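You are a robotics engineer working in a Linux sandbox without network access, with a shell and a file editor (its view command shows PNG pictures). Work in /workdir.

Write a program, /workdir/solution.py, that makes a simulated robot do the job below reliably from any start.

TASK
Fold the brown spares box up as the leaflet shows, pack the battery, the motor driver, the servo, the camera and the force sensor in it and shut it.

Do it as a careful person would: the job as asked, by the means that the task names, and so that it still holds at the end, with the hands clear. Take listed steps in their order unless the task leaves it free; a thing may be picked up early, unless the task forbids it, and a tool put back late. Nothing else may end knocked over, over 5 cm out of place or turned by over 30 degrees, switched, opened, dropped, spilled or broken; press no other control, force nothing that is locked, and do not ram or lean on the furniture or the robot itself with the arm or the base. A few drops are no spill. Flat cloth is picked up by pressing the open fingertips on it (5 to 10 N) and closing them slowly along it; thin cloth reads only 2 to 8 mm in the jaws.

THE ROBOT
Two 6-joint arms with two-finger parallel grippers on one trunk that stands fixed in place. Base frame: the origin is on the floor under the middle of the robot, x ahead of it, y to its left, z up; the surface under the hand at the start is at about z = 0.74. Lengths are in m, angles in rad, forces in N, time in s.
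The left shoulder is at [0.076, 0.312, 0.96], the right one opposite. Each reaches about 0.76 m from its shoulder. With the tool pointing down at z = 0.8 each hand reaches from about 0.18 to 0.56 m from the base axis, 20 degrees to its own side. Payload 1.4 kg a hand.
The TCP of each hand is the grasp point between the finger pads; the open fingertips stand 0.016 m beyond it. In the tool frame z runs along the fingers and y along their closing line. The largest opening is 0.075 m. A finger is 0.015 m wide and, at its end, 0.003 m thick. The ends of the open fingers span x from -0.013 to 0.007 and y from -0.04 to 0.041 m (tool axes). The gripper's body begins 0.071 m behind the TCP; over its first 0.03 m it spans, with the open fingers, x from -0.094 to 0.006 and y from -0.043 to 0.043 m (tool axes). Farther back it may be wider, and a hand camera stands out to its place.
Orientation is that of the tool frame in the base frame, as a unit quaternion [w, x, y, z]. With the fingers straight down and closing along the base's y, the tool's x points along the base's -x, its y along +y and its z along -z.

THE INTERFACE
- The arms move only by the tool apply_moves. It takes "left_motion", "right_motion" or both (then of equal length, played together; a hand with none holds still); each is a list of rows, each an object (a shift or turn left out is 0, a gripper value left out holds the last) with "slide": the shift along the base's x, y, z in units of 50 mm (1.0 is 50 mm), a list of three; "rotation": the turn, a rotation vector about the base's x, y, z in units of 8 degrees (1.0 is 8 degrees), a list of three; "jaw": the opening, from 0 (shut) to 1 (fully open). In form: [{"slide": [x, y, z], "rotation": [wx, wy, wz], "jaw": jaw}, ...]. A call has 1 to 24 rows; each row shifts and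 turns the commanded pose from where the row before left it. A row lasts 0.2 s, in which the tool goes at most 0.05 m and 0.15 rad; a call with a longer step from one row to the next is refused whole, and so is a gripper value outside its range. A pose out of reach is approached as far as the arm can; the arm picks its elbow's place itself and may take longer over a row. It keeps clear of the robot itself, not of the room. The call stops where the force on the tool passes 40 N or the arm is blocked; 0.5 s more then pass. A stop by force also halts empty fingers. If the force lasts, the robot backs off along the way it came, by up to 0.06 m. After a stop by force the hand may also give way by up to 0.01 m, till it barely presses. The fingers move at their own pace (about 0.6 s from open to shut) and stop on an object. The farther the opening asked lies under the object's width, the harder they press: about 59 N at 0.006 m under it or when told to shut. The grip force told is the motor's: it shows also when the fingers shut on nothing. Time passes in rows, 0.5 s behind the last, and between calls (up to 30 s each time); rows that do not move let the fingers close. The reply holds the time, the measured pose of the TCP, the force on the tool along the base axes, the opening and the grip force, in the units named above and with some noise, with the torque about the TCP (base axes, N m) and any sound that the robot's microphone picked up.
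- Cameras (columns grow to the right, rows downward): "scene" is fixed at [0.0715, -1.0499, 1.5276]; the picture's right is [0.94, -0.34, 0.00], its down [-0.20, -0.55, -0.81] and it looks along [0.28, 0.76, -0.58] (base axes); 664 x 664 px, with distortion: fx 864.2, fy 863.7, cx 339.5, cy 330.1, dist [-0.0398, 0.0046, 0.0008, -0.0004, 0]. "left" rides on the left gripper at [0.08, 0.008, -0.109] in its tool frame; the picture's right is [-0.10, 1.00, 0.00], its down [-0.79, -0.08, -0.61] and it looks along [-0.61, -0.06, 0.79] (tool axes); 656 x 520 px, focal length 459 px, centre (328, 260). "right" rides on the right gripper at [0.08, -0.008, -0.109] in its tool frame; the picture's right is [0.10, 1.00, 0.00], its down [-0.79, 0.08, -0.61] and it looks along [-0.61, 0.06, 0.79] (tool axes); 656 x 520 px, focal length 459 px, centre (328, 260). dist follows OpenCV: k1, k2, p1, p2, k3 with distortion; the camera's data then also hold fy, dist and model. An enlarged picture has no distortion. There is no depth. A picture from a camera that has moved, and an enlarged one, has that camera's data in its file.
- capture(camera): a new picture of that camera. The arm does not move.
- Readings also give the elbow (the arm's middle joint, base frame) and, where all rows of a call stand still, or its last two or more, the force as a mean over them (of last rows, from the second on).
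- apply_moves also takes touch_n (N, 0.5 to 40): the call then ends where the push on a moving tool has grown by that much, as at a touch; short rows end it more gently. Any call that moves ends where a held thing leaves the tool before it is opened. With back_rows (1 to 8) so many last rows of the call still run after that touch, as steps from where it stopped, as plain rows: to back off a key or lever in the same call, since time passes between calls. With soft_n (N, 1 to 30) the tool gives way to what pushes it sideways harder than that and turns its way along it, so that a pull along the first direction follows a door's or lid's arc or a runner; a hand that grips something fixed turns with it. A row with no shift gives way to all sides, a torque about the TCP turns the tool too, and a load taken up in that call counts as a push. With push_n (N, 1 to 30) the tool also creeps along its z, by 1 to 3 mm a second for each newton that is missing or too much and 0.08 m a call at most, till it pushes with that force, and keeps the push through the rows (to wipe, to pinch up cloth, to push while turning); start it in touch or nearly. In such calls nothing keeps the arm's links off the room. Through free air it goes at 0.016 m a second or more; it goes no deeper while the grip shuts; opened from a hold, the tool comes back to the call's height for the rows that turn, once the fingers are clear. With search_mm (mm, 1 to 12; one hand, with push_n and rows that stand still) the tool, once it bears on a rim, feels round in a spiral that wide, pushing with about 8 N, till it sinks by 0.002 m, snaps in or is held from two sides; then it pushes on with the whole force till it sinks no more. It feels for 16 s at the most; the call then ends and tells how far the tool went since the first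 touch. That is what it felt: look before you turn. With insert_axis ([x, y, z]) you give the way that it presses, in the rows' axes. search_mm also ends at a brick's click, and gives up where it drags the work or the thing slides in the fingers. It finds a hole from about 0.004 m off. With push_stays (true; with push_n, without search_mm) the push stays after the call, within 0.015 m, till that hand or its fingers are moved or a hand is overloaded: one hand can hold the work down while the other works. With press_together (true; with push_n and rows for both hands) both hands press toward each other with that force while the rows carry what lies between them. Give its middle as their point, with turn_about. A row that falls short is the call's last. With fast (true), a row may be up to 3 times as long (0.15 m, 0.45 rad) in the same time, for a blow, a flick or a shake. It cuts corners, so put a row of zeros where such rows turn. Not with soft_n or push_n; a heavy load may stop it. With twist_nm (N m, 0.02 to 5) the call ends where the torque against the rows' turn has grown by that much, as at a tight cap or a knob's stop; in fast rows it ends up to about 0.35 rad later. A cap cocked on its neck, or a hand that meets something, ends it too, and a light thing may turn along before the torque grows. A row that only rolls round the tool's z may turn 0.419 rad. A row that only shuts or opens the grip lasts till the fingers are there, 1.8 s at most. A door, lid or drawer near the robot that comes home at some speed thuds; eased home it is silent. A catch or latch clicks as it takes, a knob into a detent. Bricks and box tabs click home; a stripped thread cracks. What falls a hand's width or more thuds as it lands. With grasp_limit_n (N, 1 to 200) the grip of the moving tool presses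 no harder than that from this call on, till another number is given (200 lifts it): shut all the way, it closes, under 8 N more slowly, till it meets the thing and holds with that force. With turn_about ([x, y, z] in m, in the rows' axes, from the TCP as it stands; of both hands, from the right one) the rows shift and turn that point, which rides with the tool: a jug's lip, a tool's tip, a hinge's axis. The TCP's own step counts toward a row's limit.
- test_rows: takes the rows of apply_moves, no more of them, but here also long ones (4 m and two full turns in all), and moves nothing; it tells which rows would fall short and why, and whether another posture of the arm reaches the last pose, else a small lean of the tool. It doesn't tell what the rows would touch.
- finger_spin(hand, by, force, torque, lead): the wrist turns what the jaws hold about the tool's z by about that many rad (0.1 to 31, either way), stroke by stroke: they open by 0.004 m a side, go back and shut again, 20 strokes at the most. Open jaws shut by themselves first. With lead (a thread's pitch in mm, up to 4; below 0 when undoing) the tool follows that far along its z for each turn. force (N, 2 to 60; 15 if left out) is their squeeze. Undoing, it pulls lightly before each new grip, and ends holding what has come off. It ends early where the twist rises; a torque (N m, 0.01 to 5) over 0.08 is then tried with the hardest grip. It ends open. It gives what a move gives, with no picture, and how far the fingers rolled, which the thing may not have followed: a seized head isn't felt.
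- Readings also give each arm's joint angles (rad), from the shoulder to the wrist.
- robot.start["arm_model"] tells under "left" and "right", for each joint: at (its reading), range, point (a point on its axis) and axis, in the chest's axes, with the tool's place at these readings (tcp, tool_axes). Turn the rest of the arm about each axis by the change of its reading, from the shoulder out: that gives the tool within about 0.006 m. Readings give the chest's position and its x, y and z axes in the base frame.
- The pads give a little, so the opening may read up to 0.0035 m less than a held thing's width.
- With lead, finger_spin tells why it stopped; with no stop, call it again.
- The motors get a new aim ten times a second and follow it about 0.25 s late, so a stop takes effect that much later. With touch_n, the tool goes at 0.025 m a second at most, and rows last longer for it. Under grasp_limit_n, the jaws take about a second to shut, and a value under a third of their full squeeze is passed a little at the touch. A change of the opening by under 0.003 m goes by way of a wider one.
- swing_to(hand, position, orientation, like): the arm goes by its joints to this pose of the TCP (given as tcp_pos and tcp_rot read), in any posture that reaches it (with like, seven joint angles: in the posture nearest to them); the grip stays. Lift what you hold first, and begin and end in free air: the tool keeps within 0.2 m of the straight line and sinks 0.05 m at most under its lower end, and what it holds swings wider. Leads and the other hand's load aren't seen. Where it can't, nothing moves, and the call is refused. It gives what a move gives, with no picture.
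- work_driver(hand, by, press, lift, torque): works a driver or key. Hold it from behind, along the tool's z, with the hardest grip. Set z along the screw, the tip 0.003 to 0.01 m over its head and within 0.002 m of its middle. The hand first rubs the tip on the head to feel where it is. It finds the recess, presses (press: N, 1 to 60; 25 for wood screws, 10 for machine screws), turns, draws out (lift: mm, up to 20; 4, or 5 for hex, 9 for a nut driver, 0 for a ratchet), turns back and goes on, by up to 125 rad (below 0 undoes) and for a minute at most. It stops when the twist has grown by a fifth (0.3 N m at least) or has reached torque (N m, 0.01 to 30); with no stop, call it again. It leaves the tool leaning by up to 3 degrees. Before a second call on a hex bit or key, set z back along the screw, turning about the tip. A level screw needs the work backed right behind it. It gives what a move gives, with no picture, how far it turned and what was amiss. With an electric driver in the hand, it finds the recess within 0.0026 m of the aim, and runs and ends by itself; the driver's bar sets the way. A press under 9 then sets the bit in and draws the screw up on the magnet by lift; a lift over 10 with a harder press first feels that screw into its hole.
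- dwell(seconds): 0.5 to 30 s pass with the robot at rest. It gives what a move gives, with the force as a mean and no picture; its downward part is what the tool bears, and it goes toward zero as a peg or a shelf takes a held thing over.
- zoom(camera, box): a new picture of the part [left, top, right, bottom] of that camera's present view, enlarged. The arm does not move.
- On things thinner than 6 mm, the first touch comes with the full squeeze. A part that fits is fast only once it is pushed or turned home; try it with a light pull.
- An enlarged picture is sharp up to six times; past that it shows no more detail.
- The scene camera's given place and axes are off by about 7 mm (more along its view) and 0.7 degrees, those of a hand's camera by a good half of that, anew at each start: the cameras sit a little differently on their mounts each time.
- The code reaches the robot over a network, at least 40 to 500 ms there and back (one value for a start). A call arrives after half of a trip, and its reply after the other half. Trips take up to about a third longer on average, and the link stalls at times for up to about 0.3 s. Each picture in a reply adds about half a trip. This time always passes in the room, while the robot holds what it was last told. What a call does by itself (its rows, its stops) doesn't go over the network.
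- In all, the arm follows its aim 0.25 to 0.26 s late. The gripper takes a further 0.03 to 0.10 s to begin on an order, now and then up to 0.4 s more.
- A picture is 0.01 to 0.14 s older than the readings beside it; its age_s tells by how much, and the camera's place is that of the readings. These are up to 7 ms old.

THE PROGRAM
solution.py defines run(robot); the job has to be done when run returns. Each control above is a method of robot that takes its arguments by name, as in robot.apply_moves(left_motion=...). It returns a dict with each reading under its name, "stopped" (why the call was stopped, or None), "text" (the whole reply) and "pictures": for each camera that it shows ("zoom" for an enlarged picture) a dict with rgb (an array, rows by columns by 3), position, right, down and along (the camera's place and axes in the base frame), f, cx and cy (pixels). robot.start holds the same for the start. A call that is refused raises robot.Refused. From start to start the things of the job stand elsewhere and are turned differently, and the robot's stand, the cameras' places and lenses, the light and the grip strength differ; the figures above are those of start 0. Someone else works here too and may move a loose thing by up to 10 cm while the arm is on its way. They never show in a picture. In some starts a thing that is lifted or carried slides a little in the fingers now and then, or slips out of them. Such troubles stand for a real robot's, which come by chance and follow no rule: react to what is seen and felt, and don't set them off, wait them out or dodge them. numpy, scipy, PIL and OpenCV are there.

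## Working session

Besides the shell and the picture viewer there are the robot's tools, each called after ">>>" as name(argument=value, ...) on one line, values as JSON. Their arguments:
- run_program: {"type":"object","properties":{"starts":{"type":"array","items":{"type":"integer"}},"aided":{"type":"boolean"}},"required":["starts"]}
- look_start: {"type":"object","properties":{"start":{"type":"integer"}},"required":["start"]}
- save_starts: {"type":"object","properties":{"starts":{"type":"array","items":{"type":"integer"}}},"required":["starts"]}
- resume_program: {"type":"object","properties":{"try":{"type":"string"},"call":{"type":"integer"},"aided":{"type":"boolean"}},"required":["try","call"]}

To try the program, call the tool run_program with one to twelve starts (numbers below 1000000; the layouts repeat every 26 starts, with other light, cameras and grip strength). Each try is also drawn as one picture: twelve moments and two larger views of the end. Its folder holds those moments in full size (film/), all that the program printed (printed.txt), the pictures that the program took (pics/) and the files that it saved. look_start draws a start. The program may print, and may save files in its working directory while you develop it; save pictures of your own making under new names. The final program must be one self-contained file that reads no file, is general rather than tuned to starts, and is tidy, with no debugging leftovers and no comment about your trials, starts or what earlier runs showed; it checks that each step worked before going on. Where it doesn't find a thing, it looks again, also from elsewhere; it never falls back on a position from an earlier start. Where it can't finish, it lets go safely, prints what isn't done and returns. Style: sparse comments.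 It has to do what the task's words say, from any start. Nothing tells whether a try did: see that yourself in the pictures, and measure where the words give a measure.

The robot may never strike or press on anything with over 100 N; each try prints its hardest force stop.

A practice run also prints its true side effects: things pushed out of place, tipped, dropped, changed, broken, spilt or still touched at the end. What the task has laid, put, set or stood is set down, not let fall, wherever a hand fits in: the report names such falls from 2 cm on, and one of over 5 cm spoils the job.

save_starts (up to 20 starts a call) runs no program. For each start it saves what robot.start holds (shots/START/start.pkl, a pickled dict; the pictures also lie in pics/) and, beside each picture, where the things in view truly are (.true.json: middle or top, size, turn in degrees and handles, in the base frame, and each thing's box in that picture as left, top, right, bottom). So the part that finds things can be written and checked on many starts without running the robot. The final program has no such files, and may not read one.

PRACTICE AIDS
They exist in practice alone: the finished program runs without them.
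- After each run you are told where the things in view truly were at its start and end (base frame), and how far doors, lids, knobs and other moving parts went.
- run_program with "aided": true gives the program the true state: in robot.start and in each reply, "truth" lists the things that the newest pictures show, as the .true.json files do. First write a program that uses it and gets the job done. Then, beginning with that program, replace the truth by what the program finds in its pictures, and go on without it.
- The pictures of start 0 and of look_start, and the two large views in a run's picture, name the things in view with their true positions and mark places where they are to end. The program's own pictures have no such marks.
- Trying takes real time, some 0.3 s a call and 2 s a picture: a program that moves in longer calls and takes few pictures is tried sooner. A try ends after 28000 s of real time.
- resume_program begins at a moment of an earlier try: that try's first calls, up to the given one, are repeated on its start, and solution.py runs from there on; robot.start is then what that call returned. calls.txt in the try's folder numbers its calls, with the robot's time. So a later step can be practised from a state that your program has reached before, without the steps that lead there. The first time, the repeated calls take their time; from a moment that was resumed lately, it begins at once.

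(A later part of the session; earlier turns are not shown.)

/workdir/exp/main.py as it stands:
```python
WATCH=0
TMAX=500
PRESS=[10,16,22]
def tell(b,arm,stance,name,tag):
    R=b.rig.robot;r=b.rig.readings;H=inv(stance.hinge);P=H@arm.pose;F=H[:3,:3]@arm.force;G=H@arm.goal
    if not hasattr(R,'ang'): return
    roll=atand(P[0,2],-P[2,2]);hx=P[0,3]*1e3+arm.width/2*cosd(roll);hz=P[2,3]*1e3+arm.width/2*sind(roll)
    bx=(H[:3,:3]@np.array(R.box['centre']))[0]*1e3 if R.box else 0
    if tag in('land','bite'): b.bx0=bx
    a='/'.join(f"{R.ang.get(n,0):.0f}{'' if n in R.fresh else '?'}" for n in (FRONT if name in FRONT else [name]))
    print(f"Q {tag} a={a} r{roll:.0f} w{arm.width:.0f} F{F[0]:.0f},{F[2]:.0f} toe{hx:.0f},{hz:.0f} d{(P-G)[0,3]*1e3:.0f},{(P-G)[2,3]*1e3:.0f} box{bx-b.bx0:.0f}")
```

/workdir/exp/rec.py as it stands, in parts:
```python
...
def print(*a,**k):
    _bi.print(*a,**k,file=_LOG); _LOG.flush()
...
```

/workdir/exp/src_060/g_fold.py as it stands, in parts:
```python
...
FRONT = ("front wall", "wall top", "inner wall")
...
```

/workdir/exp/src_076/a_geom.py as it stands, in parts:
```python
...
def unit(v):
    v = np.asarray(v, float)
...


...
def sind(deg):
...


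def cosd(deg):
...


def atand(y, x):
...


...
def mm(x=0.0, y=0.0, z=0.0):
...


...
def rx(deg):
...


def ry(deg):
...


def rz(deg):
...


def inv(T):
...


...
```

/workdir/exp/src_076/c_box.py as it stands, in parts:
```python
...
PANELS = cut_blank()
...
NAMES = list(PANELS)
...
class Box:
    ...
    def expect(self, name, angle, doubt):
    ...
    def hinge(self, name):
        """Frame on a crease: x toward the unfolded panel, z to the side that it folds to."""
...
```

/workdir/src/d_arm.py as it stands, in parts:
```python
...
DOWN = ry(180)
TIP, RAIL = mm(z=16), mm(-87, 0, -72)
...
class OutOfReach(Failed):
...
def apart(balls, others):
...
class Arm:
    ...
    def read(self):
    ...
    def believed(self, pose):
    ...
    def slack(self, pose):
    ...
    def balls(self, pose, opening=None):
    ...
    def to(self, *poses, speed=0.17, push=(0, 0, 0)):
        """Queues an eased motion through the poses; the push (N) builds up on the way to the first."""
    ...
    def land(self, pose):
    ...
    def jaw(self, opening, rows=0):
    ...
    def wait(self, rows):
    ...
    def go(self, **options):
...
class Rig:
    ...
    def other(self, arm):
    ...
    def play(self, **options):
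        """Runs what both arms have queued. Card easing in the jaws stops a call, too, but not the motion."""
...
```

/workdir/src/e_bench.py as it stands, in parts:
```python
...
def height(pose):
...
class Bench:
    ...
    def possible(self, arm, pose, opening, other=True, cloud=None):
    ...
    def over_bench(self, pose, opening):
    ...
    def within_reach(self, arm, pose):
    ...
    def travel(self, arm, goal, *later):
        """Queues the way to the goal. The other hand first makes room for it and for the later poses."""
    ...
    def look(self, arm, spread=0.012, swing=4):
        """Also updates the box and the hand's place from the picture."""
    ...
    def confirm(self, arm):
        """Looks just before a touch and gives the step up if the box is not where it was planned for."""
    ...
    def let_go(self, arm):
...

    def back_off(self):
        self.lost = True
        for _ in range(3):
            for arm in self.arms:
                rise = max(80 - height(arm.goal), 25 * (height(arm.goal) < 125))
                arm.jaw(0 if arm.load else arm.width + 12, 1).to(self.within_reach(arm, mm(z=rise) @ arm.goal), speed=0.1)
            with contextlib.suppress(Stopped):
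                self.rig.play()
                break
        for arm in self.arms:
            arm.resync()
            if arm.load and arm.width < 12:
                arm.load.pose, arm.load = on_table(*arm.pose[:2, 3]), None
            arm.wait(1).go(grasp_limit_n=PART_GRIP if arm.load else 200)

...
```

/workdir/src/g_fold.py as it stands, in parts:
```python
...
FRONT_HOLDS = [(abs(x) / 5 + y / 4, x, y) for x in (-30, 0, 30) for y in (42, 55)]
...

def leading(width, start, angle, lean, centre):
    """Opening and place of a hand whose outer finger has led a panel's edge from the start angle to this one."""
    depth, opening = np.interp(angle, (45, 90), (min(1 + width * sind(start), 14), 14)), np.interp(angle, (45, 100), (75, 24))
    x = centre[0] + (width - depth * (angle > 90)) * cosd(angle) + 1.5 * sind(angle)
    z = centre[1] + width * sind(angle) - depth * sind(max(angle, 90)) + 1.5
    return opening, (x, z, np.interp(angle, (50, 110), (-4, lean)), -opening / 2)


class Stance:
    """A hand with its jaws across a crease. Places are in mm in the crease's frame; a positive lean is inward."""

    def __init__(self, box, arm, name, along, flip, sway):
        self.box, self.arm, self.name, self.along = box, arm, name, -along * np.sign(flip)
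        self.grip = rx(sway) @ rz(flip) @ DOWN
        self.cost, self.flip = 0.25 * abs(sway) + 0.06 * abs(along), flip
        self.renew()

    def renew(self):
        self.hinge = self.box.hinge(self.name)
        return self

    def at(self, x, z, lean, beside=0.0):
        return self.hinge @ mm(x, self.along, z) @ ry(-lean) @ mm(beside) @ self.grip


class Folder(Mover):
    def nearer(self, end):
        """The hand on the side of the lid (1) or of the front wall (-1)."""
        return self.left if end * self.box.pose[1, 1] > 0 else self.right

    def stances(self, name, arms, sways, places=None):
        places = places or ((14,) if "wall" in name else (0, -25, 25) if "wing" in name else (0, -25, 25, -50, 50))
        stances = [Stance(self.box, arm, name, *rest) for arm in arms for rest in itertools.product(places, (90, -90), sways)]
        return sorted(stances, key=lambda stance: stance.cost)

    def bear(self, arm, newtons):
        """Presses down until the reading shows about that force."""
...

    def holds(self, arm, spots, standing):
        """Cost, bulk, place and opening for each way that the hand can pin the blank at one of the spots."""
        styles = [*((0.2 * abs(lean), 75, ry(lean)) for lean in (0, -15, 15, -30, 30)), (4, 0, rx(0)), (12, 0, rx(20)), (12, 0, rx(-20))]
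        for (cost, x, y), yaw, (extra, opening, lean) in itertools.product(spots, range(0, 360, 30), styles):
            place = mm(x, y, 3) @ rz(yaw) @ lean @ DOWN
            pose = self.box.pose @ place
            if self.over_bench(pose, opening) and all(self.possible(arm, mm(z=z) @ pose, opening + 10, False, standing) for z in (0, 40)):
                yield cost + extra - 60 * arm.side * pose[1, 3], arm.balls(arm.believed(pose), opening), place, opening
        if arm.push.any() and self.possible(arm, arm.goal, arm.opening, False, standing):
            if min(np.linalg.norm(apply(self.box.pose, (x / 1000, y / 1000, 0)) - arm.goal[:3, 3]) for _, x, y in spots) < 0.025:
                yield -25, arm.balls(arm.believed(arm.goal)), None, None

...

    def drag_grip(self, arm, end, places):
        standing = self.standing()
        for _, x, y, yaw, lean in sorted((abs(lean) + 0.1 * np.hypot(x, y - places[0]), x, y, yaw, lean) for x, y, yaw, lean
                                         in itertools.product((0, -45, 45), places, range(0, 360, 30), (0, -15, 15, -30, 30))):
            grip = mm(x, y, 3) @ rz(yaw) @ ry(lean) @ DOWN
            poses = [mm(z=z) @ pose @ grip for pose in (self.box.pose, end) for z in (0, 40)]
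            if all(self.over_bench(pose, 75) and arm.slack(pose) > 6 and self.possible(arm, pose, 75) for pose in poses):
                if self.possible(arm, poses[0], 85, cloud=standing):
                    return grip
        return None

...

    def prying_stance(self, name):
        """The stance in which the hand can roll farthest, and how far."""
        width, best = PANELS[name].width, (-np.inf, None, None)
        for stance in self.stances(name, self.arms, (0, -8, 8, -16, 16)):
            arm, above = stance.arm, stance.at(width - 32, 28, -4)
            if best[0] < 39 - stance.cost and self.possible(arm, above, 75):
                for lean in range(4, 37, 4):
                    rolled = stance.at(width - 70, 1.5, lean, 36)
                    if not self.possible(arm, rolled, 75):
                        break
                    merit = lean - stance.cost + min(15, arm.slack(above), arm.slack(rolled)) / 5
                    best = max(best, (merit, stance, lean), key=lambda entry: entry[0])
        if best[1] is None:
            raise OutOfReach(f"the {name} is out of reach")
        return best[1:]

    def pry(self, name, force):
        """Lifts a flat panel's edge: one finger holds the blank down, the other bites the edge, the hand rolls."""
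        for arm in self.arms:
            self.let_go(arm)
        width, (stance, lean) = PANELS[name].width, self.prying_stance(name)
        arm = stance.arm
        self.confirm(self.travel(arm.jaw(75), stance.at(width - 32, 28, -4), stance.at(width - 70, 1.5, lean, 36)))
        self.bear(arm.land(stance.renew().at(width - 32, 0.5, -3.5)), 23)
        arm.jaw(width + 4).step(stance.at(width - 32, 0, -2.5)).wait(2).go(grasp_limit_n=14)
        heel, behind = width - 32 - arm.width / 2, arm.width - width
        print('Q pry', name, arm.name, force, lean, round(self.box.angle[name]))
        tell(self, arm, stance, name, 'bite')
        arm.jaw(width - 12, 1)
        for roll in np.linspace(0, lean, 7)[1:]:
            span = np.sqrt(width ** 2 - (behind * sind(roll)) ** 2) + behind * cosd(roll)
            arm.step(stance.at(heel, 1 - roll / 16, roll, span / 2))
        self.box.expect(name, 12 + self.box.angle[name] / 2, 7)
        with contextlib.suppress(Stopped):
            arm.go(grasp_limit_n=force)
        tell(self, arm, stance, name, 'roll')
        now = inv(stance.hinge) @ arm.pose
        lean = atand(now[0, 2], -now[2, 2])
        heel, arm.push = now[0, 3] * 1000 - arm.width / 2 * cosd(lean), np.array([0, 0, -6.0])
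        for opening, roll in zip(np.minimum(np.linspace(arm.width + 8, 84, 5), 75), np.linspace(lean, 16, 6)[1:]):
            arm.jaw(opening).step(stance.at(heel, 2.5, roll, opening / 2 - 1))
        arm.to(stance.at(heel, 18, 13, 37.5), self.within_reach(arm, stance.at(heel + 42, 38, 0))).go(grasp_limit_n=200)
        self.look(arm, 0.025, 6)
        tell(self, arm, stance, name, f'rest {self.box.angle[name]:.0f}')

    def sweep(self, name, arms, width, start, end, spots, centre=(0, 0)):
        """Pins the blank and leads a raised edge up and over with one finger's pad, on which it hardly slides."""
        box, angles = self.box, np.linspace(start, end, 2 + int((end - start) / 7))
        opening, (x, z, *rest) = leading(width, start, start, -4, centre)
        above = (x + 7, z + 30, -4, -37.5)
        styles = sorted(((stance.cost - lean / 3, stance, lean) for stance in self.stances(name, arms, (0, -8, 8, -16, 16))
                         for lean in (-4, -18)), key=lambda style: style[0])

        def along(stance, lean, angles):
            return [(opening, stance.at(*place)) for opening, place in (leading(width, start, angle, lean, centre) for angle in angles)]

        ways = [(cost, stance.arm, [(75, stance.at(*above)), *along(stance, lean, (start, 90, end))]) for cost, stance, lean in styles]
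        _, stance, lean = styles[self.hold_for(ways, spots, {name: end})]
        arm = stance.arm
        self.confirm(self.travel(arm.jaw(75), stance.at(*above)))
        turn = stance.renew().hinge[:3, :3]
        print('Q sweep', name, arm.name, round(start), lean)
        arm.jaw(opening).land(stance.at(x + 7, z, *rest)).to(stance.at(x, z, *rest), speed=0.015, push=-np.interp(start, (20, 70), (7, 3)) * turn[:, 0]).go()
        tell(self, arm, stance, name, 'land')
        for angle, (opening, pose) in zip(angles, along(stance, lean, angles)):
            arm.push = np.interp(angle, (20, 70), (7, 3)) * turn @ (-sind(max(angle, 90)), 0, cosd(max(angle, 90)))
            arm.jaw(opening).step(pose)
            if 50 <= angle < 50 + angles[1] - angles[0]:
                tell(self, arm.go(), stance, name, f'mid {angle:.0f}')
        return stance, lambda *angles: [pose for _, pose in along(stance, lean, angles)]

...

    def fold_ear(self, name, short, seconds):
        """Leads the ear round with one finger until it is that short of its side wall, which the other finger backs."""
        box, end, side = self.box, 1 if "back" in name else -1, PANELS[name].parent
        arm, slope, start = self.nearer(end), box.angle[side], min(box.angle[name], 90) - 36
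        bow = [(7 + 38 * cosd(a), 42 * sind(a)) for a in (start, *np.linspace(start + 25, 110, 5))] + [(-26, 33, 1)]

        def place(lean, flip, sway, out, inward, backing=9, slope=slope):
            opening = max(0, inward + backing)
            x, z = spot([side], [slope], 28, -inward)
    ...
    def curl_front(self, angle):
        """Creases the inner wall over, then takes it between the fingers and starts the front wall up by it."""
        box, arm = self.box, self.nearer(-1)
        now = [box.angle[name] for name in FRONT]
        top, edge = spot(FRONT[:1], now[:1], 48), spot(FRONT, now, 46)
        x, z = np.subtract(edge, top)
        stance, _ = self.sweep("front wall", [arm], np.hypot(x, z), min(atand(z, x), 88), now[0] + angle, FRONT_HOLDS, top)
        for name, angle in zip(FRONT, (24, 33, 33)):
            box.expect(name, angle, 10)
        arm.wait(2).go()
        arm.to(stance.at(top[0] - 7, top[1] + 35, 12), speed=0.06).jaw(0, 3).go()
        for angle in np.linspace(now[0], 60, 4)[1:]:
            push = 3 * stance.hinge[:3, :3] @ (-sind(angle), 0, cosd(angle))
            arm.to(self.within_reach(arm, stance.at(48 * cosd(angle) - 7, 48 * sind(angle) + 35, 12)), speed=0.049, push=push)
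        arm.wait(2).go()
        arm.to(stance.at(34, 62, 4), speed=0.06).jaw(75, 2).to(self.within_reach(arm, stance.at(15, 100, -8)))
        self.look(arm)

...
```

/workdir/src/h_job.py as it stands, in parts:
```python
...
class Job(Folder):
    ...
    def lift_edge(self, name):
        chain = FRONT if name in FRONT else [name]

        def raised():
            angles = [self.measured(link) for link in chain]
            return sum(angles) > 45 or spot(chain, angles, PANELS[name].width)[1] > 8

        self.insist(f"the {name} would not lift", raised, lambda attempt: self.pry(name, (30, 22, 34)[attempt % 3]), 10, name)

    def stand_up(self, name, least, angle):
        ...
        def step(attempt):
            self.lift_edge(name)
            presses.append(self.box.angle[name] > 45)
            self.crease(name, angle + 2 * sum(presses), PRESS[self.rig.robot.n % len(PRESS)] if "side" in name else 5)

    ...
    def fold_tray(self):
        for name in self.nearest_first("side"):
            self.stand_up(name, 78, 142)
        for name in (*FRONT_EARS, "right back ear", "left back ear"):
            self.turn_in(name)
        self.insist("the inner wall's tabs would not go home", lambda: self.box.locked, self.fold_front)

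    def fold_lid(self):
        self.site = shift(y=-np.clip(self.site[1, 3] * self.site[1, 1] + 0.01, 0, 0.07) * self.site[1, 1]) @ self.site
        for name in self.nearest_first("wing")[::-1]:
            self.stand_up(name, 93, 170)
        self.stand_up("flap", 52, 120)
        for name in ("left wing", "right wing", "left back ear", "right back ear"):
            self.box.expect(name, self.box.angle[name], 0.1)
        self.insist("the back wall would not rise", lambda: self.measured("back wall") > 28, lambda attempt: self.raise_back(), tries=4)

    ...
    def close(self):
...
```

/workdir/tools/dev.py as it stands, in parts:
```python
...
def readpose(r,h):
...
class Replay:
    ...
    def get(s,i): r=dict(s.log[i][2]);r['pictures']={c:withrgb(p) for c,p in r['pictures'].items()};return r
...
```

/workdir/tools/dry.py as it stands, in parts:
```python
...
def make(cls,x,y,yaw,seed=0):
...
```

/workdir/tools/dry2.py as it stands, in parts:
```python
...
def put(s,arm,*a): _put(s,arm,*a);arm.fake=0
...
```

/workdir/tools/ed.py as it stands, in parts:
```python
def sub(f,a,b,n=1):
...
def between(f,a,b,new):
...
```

```bash
cd /workdir && cat > tools/near.py <<'E'
import sys; sys.path.insert(0,'tools')
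from dry import *
b=make(Job,.4,0,0)
out=[];ok=[]
for d in sorted(sum([glob.glob(f'runs/{r}_start*/log.pkl') for r in sys.argv[1:]],[])):
    L=pickle.load(open(d,'rb'));last=-9
    for i,(n,k,r) in enumerate(L):
        if n!='apply_moves': continue
        B=[a.balls(readpose(r,a.name)@TIP,r[a.name+'_grip_width']*1e3) for a in b.arms]
        D=np.linalg.norm(B[0][:,None,:3]-B[1][None,:,:3],axis=2)-B[0][:,None,3]-B[1][None,:,3]
        j=np.unravel_index(D.argmin(),D.shape)
        if 'other arm' in r['text']:
            if i>last+6: print(d[5:16],i,f'{D.min():.3f}',int(j[0]),int(j[1]),re.findall(r'(row \d+[^\n]{0,50}other arm)',r['text'])[0],'of',len(k.get('left_motion',k.get('right_motion'))))
            last=i
        elif i>last+6: ok.append((round(D.min(),3),int(j[0]),int(j[1]),d[5:16],i))
print(*[f'{a:.3f} {i},{j};' for a,i,j,_,_ in sorted(set((a,i,j,'',0) for a,i,j,_,_ in ok))[:30]])
E
./py tools/near.py 073 074 076 077; W=200 ./lg 077_start1 112 124
```

```text
077_start1/ 138 0.003 33 39 row 1 (row 1: the arm would meet the other arm of 5
077_start5/ 54 -0.006 36 39 row 14 (row 14: the arm would meet the other arm of 14
-0.005 36,39; -0.002 35,39; 0.000 36,39; 0.001 39,33; 0.002 36,39; 0.003 35,39; 0.004 33,39; 0.004 35,39; 0.004 36,39; 0.010 39,33; 0.011 39,39; 0.012 35,39; 0.012 39,21; 0.012 39,39; 0.013 21,39; 0.013 35,39; 0.014 39,9; 0.015 29,9; 0.016 21,39; 0.017 32,28; 0.018 21,33; 0.018 39,9; 0.019 29,0; 0.019 39,39; 0.020 27,6; 0.020 35,39; 0.020 39,9; 0.021 21,33; 0.021 29,0; 0.021 31,39;
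  #112 fit 126/135 box 425,73,4.2 rs=15~1(15) ls=77~1(73) lfe=-1~4
Q rest 15 a=15 r0 w75 F-3,0 toe72,39 d1,1 box-8
hold left 2100 0.047 9 15 75
#115 t232 r -20,-55,43 d -1,1,5 F -1,0,2 w74.7 | box 424,74,3
  #116 fit 100/124 box 421,78,4.4 lfe=-1~1(-0)
#117 t235 r -20,-55,3 d -0,-2,-2 F -0,2,20 w74.7 | box 424,74,3
#118 t239 l 112,44,35 d -0,-1,2 F -0,1,1 w74.6 | box 424,74,3
  #119 fit 141/151 box 424,72,4.1
Q sweep right side left 15 -18
#120 t242 l 101,50,5 d -4,0,-3 F 9,1,4 w75.0 | box 424,74,3
Q land a=15 r-5 w75 F9,4 toe42,-3 d-4,-3 box0
#121 t244 l 87,50,32 d 1,1,-3 F -3,2,-2 w65.8 | box 424,74,3 rs=47
Q mid 55 a=47 r-5 w66 F-3,-2 toe30,24 d1,-3 box0
#122 t247 l 54,50,28 d 26,-2,-8 F 1,3,2 w24.3 | box 424,74,4 rs=80
Q over 142 a=80 r-12 w24 F1,2 toe0,16 d26,-8 box0
#123 t249 l 54,50,28 d 21,0,-19 F 9,0,4 w24.4 | box 422,74,4 rs=78
Q press 16 a=78 r-13 w24 F9,4 toe-4,4 d21,-19 box-2
#124 t252 l 83,50,77 d 1,-1,-3 F 5,-0,-1 w75.0 | box 421,75,5 rs=42
```

```bash
cd /workdir && ./py - <<'E'
import sys; sys.path.insert(0,'tools')
from ed import *
f='src/g_fold.py'
between(f,'def leading(','class Stance:','')
sub(f,'''class Folder(Mover):
''','''class Sweep:
    """The outer finger leads a raised edge up with its pad, on which it hardly slides, and pushes the panel over with its tip."""

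    def __init__(self, stance, lean, width, start, centre):
        self.stance, self.arm, self.lean, self.width, self.start, self.centre = stance, stance.arm, lean, width, start, centre
        self.cost, self.off = stance.cost - lean / 3, np.interp(start, (10, 45), (9, 16))

    def at(self, angle, off=0.0, above=0.0):
        """The opening and the pose for that angle of the panel."""
        depth = np.interp(angle, (45, 90), (min(1 + self.width * sind(self.start), 12), 12))
        opening = 75 if above else np.interp(angle, (50, 95), (75, 24))
        x = self.centre[0] + (self.width - depth * (angle > 90)) * cosd(angle) + 1.5 * sind(angle) + off
        z = self.centre[1] + self.width * sind(angle) - depth * sind(max(angle, 90)) + 1.5 + above
        return opening, self.stance.at(x, z, np.interp(angle, (85, 125), (-4, self.lean)), -opening / 2)

    def way(self, end):
        return [self.at(self.start, self.off, 30), self.at(self.start), self.at(90), self.at(end), self.at(90, 40, 35)]

    def push(self, angle, newtons):
        return newtons * self.stance.hinge[:3, :3] @ (-sind(max(angle, 90)), 0, cosd(max(angle, 90)))

    def reached(self):
        tip = inv(self.stance.hinge) @ self.arm.pose
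        x, _, z = tip[:3, 3] * 1000 + tip[:3, 1] * np.sign(tip[0, 1]) * self.arm.width / 2
        return 90 - atand(x - self.centre[0], z - self.centre[1])

    def move(self, angle, newtons=0.0, behind=0.0):
        opening, pose = self.at(angle)
        return self.arm.jaw(opening).to(pose, speed=0.049, push=self.push(angle - behind, newtons))

    def rise(self):
        arm, (opening, beside) = self.arm, self.at(self.start, self.off)
        arm.jaw(opening).land(beside)
        self.move(self.start, np.interp(self.start, (25, 45), (7, 2))).wait(2)
        for angle in np.linspace(self.start, 95, 2 + int((95 - self.start) / 7))[1:]:
            arm.push = self.push(90, max(np.interp(angle, (35, 60), (7, 2)), np.interp(angle - self.start, (0, 45), (2, 6))))
            opening, pose = self.at(angle)
            arm.jaw(opening).step(pose)
        arm.go()

    def over(self, end):
        """The soft wrist lags sideways, so each step starts from where the tip has got to."""
        for _ in range(7):
            angle = min(end, max(self.reached(), 85) + 24)
            self.move(angle, 7, 6).go()
            if self.reached() > end - 9:
                break


class Folder(Mover):
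''')
between(f,'''    def holds(self''','''    def drag_grip(self''','''    def holds(self, spots):
        """Cost, hand, place and opening for the ways to pin the blank at one of the spots. No place means staying put."""
        styles = [*((0.2 * abs(lean), 75, ry(lean)) for lean in (0, -15, 15, -30, 30)), (4, 0, rx(0)), (12, 0, rx(20)), (12, 0, rx(-20))]
        for arm, (cost, x, y) in itertools.product(self.arms, spots):
            point = (self.box.pose @ mm(x, y))[:3, 3]
            if arm.push.any() and np.linalg.norm(point - arm.goal[:3, 3]) < 0.025:
                yield -25, arm, None, arm.opening
            for yaw, (extra, opening, lean) in itertools.product(range(0, 360, 30), styles):
                yield cost + extra - 60 * arm.side * point[1], arm, mm(x, y, 3) @ rz(yaw) @ lean @ DOWN, opening

    def hold_for(self, ways, spots, later=()):
        """Picks one of the ways (cost, hand, openings and poses), pins the blank with the other hand and returns the way's number."""
        def swept(worker):
            for number, (cost, arm, way) in enumerate(ways):
                if arm is worker and all(self.possible(arm, pose, opening, other=False) for opening, pose in way):
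                    yield cost, np.concatenate([arm.balls(arm.believed(pose), opening) for opening, pose in way]), number

        beside = {self.rig.other(worker): list(itertools.islice(swept(worker), 14)) for worker in self.arms}
        standing, least, best = self.standing(later), np.inf, None
        for cost, arm, place, opening in sorted(self.holds(spots), key=lambda hold: hold[0]):
            rivals = [way for way in beside[arm] if cost + way[0] < least]
            pose = arm.goal if place is None else self.box.pose @ place
            if rivals and self.over_bench(pose, opening) and arm.slack(pose) > 2:
                bulk = arm.balls(arm.believed(pose), opening)
                bulk = np.r_[bulk, bulk[-16:] + (0, 0, 0.04, 0)]
                total, number = min((cost + extra + 2000 * max(0, 0.034 - apart(bulk, balls)), number) for extra, balls, number in rivals)
                if total < least and all(self.possible(arm, mm(z=z) @ pose, opening + 10, False, standing) for z in (0, 40)):
                    least, best = total, (number, arm, place, opening)
                    near = min(apart(bulk, balls) for _, balls, n in rivals if n == number)
        if best is None:
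            raise OutOfReach("the hands cannot both reach the blank")
        number, holder, place, opening = best
        print('hold', holder.name, number, f'{near:.3f} {ways[number][0]:.0f} {least:.0f}', opening if place is not None else None)
        if place is not None:
            for arm in self.arms:
                self.let_go(arm)
            self.confirm(self.travel(holder.jaw(opening), mm(z=40) @ self.box.pose @ place))
            self.bear(holder.land(self.box.pose @ place), 22)
        return number

''')
sub(f,'''    def prying_stance(self, name):''','''    def prying_stance(self, name, tried):''')
sub(f,'''                    merit = lean - stance.cost + min(15, arm.slack(above), arm.slack(rolled)) / 5
''','''                    merit = lean - stance.cost + min(15, arm.slack(above), arm.slack(rolled)) / 5 - 5 * tried.count(arm)
''')
sub(f,'def pry(self, name, force):','def pry(self, name, tried):')
sub(f,'''self.prying_stance(name)
        arm = stance.arm
''','''self.prying_stance(name, tried)
        arm, force, dip = stance.arm, 22 if self.box.angle[name] > 4 else 30, (3.5, 5, 2.5)[len(tried) % 3]
        tried.append(arm)
''')
sub(f,'at(width - 32, 0.5, -3.5)','at(width - 32, 0.5, -dip)')
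sub(f,'at(width - 32, 0, -2.5)','at(width - 32, 0, 1 - dip)')
between(f,'''    def sweep(self''','''    def fold_ear(self''','''    def sweep(self, name, arms, end, spots, width, start, centre=(0, 0)):
        """Pins the blank with one hand and sweeps a raised panel over with the other."""
        stances = self.stances(name, arms, (0, -8, 8, -16, 16))
        sweeps = sorted((Sweep(stance, lean, width, min(start, 85), centre) for stance in stances for lean in (-4, -16)), key=lambda s: s.cost)
        sweep = sweeps[self.hold_for([(sweep.cost, sweep.arm, sweep.way(end)) for sweep in sweeps], spots, {name: end})]
        self.confirm(self.travel(sweep.arm.jaw(75), sweep.way(end)[0][1]))
        sweep.stance.renew()
        print('Q sweep', name, sweep.arm.name, round(start), sweep.lean)
        tell(self, sweep.arm, sweep.stance, name, 'land')
        sweep.rise()
        tell(self, sweep.arm, sweep.stance, name, 'mid 95')
        sweep.over(end)
        tell(self, sweep.arm, sweep.stance, name, f'over {end:.0f}')
        return sweep

    def crease(self, name, angle, newtons):
        """Folds a side wall, wing or flap well past upright, so that it stays up when it has sprung back."""
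        box, rest = self.box, 0.55 * angle
        rows = (0, -55, 55) if "side" in name else (185, 155) if name == "flap" else (185, 155, 110, 55)
        spots = [(0.1 * abs(y - rows[0]), x, y) for x in (-55, -20, 20, 55) for y in rows]
        sweep = self.sweep(name, self.arms, angle, spots, PANELS[name].width, box.angle[name])
        box.expect(name, rest, 10)
        for ear in NAMES:
            if PANELS[ear].parent == name:
                box.expect(ear, -1, 4)
        cycles, back, seconds = CYCLES[self.rig.robot.n % len(CYCLES)]
        for cycle in range(cycles):
            if cycle:
                sweep.move(120, 2), sweep.move(back).go()
                sweep.over(angle)
            sweep.move(angle, newtons).go()
            self.rig.rest(seconds)
        tell(self, sweep.arm, sweep.stance, name, f'press {cycles}x{back}x{seconds}')
        sweep.move(angle - 5, 4), sweep.move(120, 1)
        sweep.arm.to(sweep.at(95, 4 + 36 * cosd(rest))[1], speed=0.049).to(sweep.at(95, 22, 0)[1] + mm(z=20) - np.eye(4))
        self.look(sweep.arm.jaw(75).to(sweep.way(angle)[-1][1]), 0.02, 5)
        tell(self, sweep.arm, sweep.stance, name, f'rest {box.angle[name]:.0f}')

''')
sub(f,'.to(sweep.at(95, 22, 0)[1] + mm(z=20) - np.eye(4))','.to(mm(z=20) @ sweep.at(95, 18 + 36 * cosd(rest))[1])')
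sub(f,'''        stance, _ = self.sweep("front wall", [arm], np.hypot(x, z), min(atand(z, x), 88), now[0] + angle, FRONT_HOLDS, top)
        for name, angle in zip(FRONT, (24, 33, 33)):
            box.expect(name, angle, 10)
        arm.wait(2).go()
''','''        stance = self.sweep("front wall", [arm], now[0] + angle, FRONT_HOLDS, np.hypot(x, z), atand(z, x), top).stance
        for name, angle in zip(FRONT, (24, 15, 50)):
            box.expect(name, angle, 10)
''')
f='src/h_job.py'
sub(f,'''        chain = FRONT if name in FRONT else [name]
''','''        chain, tried = FRONT if name in FRONT else [name], []
''')
sub(f,'self.pry(name, (30, 22, 34)[attempt % 3])','self.pry(name, tried)')
sub(f,'PANELS[name].width)[1] > 8','PANELS[name].width)[1] > 7')
sub(f,'PRESS[self.rig.robot.n % len(PRESS)] if "side" in name else 5','12 if "side" in name else 7')
sub(f,'self.stand_up(name, 78, 142)','self.stand_up(name, 72, 142)')
sub(f,'self.stand_up(name, 93, 170)','self.stand_up(name, 90, 170)')
f='src/e_bench.py'
sub(f,'''        for _ in range(3):
            for arm in self.arms:
                rise = max(80 - height(arm.goal), 25 * (height(arm.goal) < 125))
                arm.jaw(0 if arm.load else arm.width + 12, 1).to(self.within_reach(arm, mm(z=rise) @ arm.goal), speed=0.1)
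''','''        for attempt in range(4):
            ways = {arm: self.way_apart(arm) * (1 + attempt) for arm in self.arms}
            for arm in self.arms:
                rise = max(80 - height(arm.goal), 25 * (height(arm.goal) < 125)) * (attempt != 2)
                arm.jaw(0 if arm.load else arm.width + 12, 1).to(self.within_reach(arm, mm(*ways[arm][:2], rise) @ arm.goal), speed=0.1)
''')
sub(f,'''    def back_off(self):''','''    def way_apart(self, arm):
        """A step in mm away from the other arm, if that is close."""
        mine, theirs = (hand.balls(hand.read() @ TIP) for hand in (arm, self.rig.other(arm)))
        room, step = min(((np.linalg.norm(a[:3] - b[:3]) - a[3] - b[3], a[:3] - b[:3]) for a in mine for b in theirs), key=lambda pair: pair[0])
        return (15 * unit(step) + (0, 5 * arm.side, 0)) * (room < 0.015)

    def back_off(self):''')
sub(f,'''            with contextlib.suppress(Stopped):
                self.rig.play()
                break
''','''            with contextlib.suppress(Stopped):
                self.rig.play()
                if attempt != 2:
                    break
''')
E
sed -i 's/^PRESS=.*/CYCLES=[(1,0,12),(3,80,0.5),(3,105,0.5),(1,0,4)]/' exp/main.py
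(./py tools/dry2.py all 1 5 0 2>&1 & ./py tools/dry2.py all 2 9 11 > /tmp/o2 2>&1; wait; cat /tmp/o2) | grep -v "^pick\|^packed\|^room\|^Q\|^\[\|^shut\|^site" | cut -c1-70 | tr '\n' ';' | sed 's/===/\n===/g; s/hold //g'; W=110 ./lg 077_start3 123 140
```

```text
=== layout 1;left 70 0.038 6 4 75;right 0 0.035 1 14 75;left 1 0.130 1 -5 75;left 18 0.118 13 -12 None;right 9 0.130 8 11 75;right 0 0.116 0 -25 None;left 0 0.039 2 5 75;REACH the hands cannot both reach the blank;left 0 0.040 4 21 0;right 0 0.040 1 22 75;right 5 0.045 3 20 75;right 1 0.034 1 20 75;right 12 0.035 8 15 75;sim 618 115 71 cpu 29 plan 0.3;
=== layout 5;left 70 0.038 6 4 75;right 28 0.036 5 14 75;right 3 0.088 4 7 75;right 0 0.149 0 -25 None;left 5 0.088 5 -1 75;left 10 0.069 9 -16 None;right 1 0.037 2 14 75;right 1 0.039 4 28 0;left 3 0.039 1 11 75;left 8 0.036 3 13 75;left 24 0.040 4 12 75;left 7 0.044 6 11 75;sim 570 112 68 cpu 31 plan 0.2;
=== layout 0;left 3 0.035 1 8 75;right 28 0.034 5 12 75;left 5 0.124 5 1 75;left 3 0.120 4 -21 None;right 3 0.081 4 4 75;right 0 0.098 0 -25 None;left 0 0.033 2 9 75;left 0 0.040 4 22 0;right 0 0.039 1 15 75;right 1 0.041 1 17 75;right 21 0.046 4 16 75;right 4 0.044 3 12 75;sim 598 121 70 cpu 26 plan 0.6;
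=== layout 2;left 42 0.033 5 10 75;left 163 0.038 10 11 75;   LIMIT right -6 ['step', 'crease', 'look', 'glance'];left 1 0.130 1 -2 75;left 9 0.119 8 -17 None;right 9 0.136 8 8 75;right 0 0.116 0 -25 None;left 0 0.037 2 8 75;left 0 0.041 4 22 0;right 0 0.038 1 19 0;right 1 0.041 1 17 75;right 1 0.035 1 19 75;right 12 0.034 8 14 75;sim 621 117 71 cpu 23 plan 0.2;
=== layout 9;left 11 0.037 3 6 75;left 163 0.039 10 10 75;left 1 0.153 1 -3 75;left 9 0.120 8 -17 None;right 0 0.096 0 1 75;right 10 0.069 9 -16 None;left 0 0.033 2 9 75;left 0 0.040 4 21 0;right 0 0.039 1 15 75;right 1 0.041 1 17 75;right 21 0.046 4 16 75;right 4 0.044 3 12 75;sim 613 123 72 cpu 34 plan 0.7;
=== layout 11;left 70 0.038 6 4 75;right 28 0.036 5 15 75;left 5 0.125 5 -1 75;left 10 0.119 9 -16 None;right 3 0.080 4 7 75;right 0 0.098 0 -25 None;left 0 0.034 2 5 75;left 0 0.040 4 19 0;right 0 0.040 1 16 75;right 1 0.041 1 18 75;right 1 0.035 1 20 75;right 4 0.041 3 13 75;sim 638 111 72 cpu 34 plan 0.1;#123 t308 r 88,-50,29 d -2,0,-5 F 3,-1,-2 w69.2 | box 392,29,5 rs=45
Q mid 52 a=45 r-4 w69 F3,-2 toe30,20 d-2,-5 box0
#124 t311 r 54,-50,25 d 20,3,1 F 8,-1,3 w24.3 | box 392,29,5 rs=94
Q over 142 a=94 r0 w24 F8,3 toe-6,24 d20,1 box0
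#125 t313 r 54,-50,25 d 3,1,-10 F 7,0,9 w24.4 | box 392,29,5 rs=137 rfe=-4
Q press 16 a=137 r-3 w24 F7,9 toe-22,13 d3,-10 box0
#126 t317 r 84,-50,77 d -0,1,-1 F 5,2,-1 w74.8 | box 392,29,5 rs=72 rfe=-1
  #127 fit 153/161 box 387,34,4.6 rs=71~1(72) rfe=-1~1(-1) rbe=-1~4 ls=81~1(77) lfe=-1~4(-1)
Q rest 71 a=72 r-0 w75 F5,-1 toe29,75 d-0,-1 box0
hold right 4851 0.041 8 -17 None
#128 t323 r 78,-50,67 d 0,-0,1 F 2,1,1 w74.8 | box 392,29,5
  #129 fit 172/180 box 389,33,4.4 rbe=-1~4 ls=81~1(77) lfe=-1~4(-1)
Q sweep right side right 71 -4
#130 t326 r 83,-50,36 d -9,-1,-4 F 5,1,-0 w50.9 | box 392,29,5 rs=78
Q land a=78 r-6 w51 F5,-0 toe8,28 d-9,-4 box0
#131 t330 r 53,-50,24 d 6,1,-1 F 6,-0,3 w24.1 | box 392,29,4 rs=135
Q over 144 a=135 r-3 w24 F6,3 toe-21,21 d6,-1 box0
#132 t332 r 53,-50,24 d -1,-1,-8 F 5,-3,14 w24.2 | box 392,29,4 rs=142 rfe=-15
Q press 16 a=142 r-4 w24 F5,14 toe-27,13 d-1,-8 box0
#133 t335 r 84,-50,77 d -0,1,-1 F 6,1,-2 w74.7 | box 392,30,4 rs=79 rfe=-2
  #134 fit 147/153 box 389,33,4.4 rs=79~1(79) rfe=-1~1(-2) rbe=-1~4 ls=81~1(77) lfe=-1~4(-1)
Q rest 79 a=79 r-0 w75 F6,-2 toe29,74 d-0,-1 box0
hold right 4400 0.152 1 -3 75
#135 t340 l -58,-5,43 d -1,-2,-2 F 1,-2,-1 w0.0 | box 391,30,4
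#137 t352 l 35,160,43 d -0,-1,1 F 1,-0,-1 w74.8 | box 391,30,4 rbe=-2
  #138 fit 130/131 box 386,31,4.8 rbe=-2~1(-2) ls=81~1(77) lfe=-1~4
#139 t355 l 35,160,3 d -0,0,-2 F -0,1,17 w74.7 | box 391,30,4
#140 t356 l 35,160,3 d -0,1,-2 F 2,-1,21 w74.7 | box 391,30,4
```

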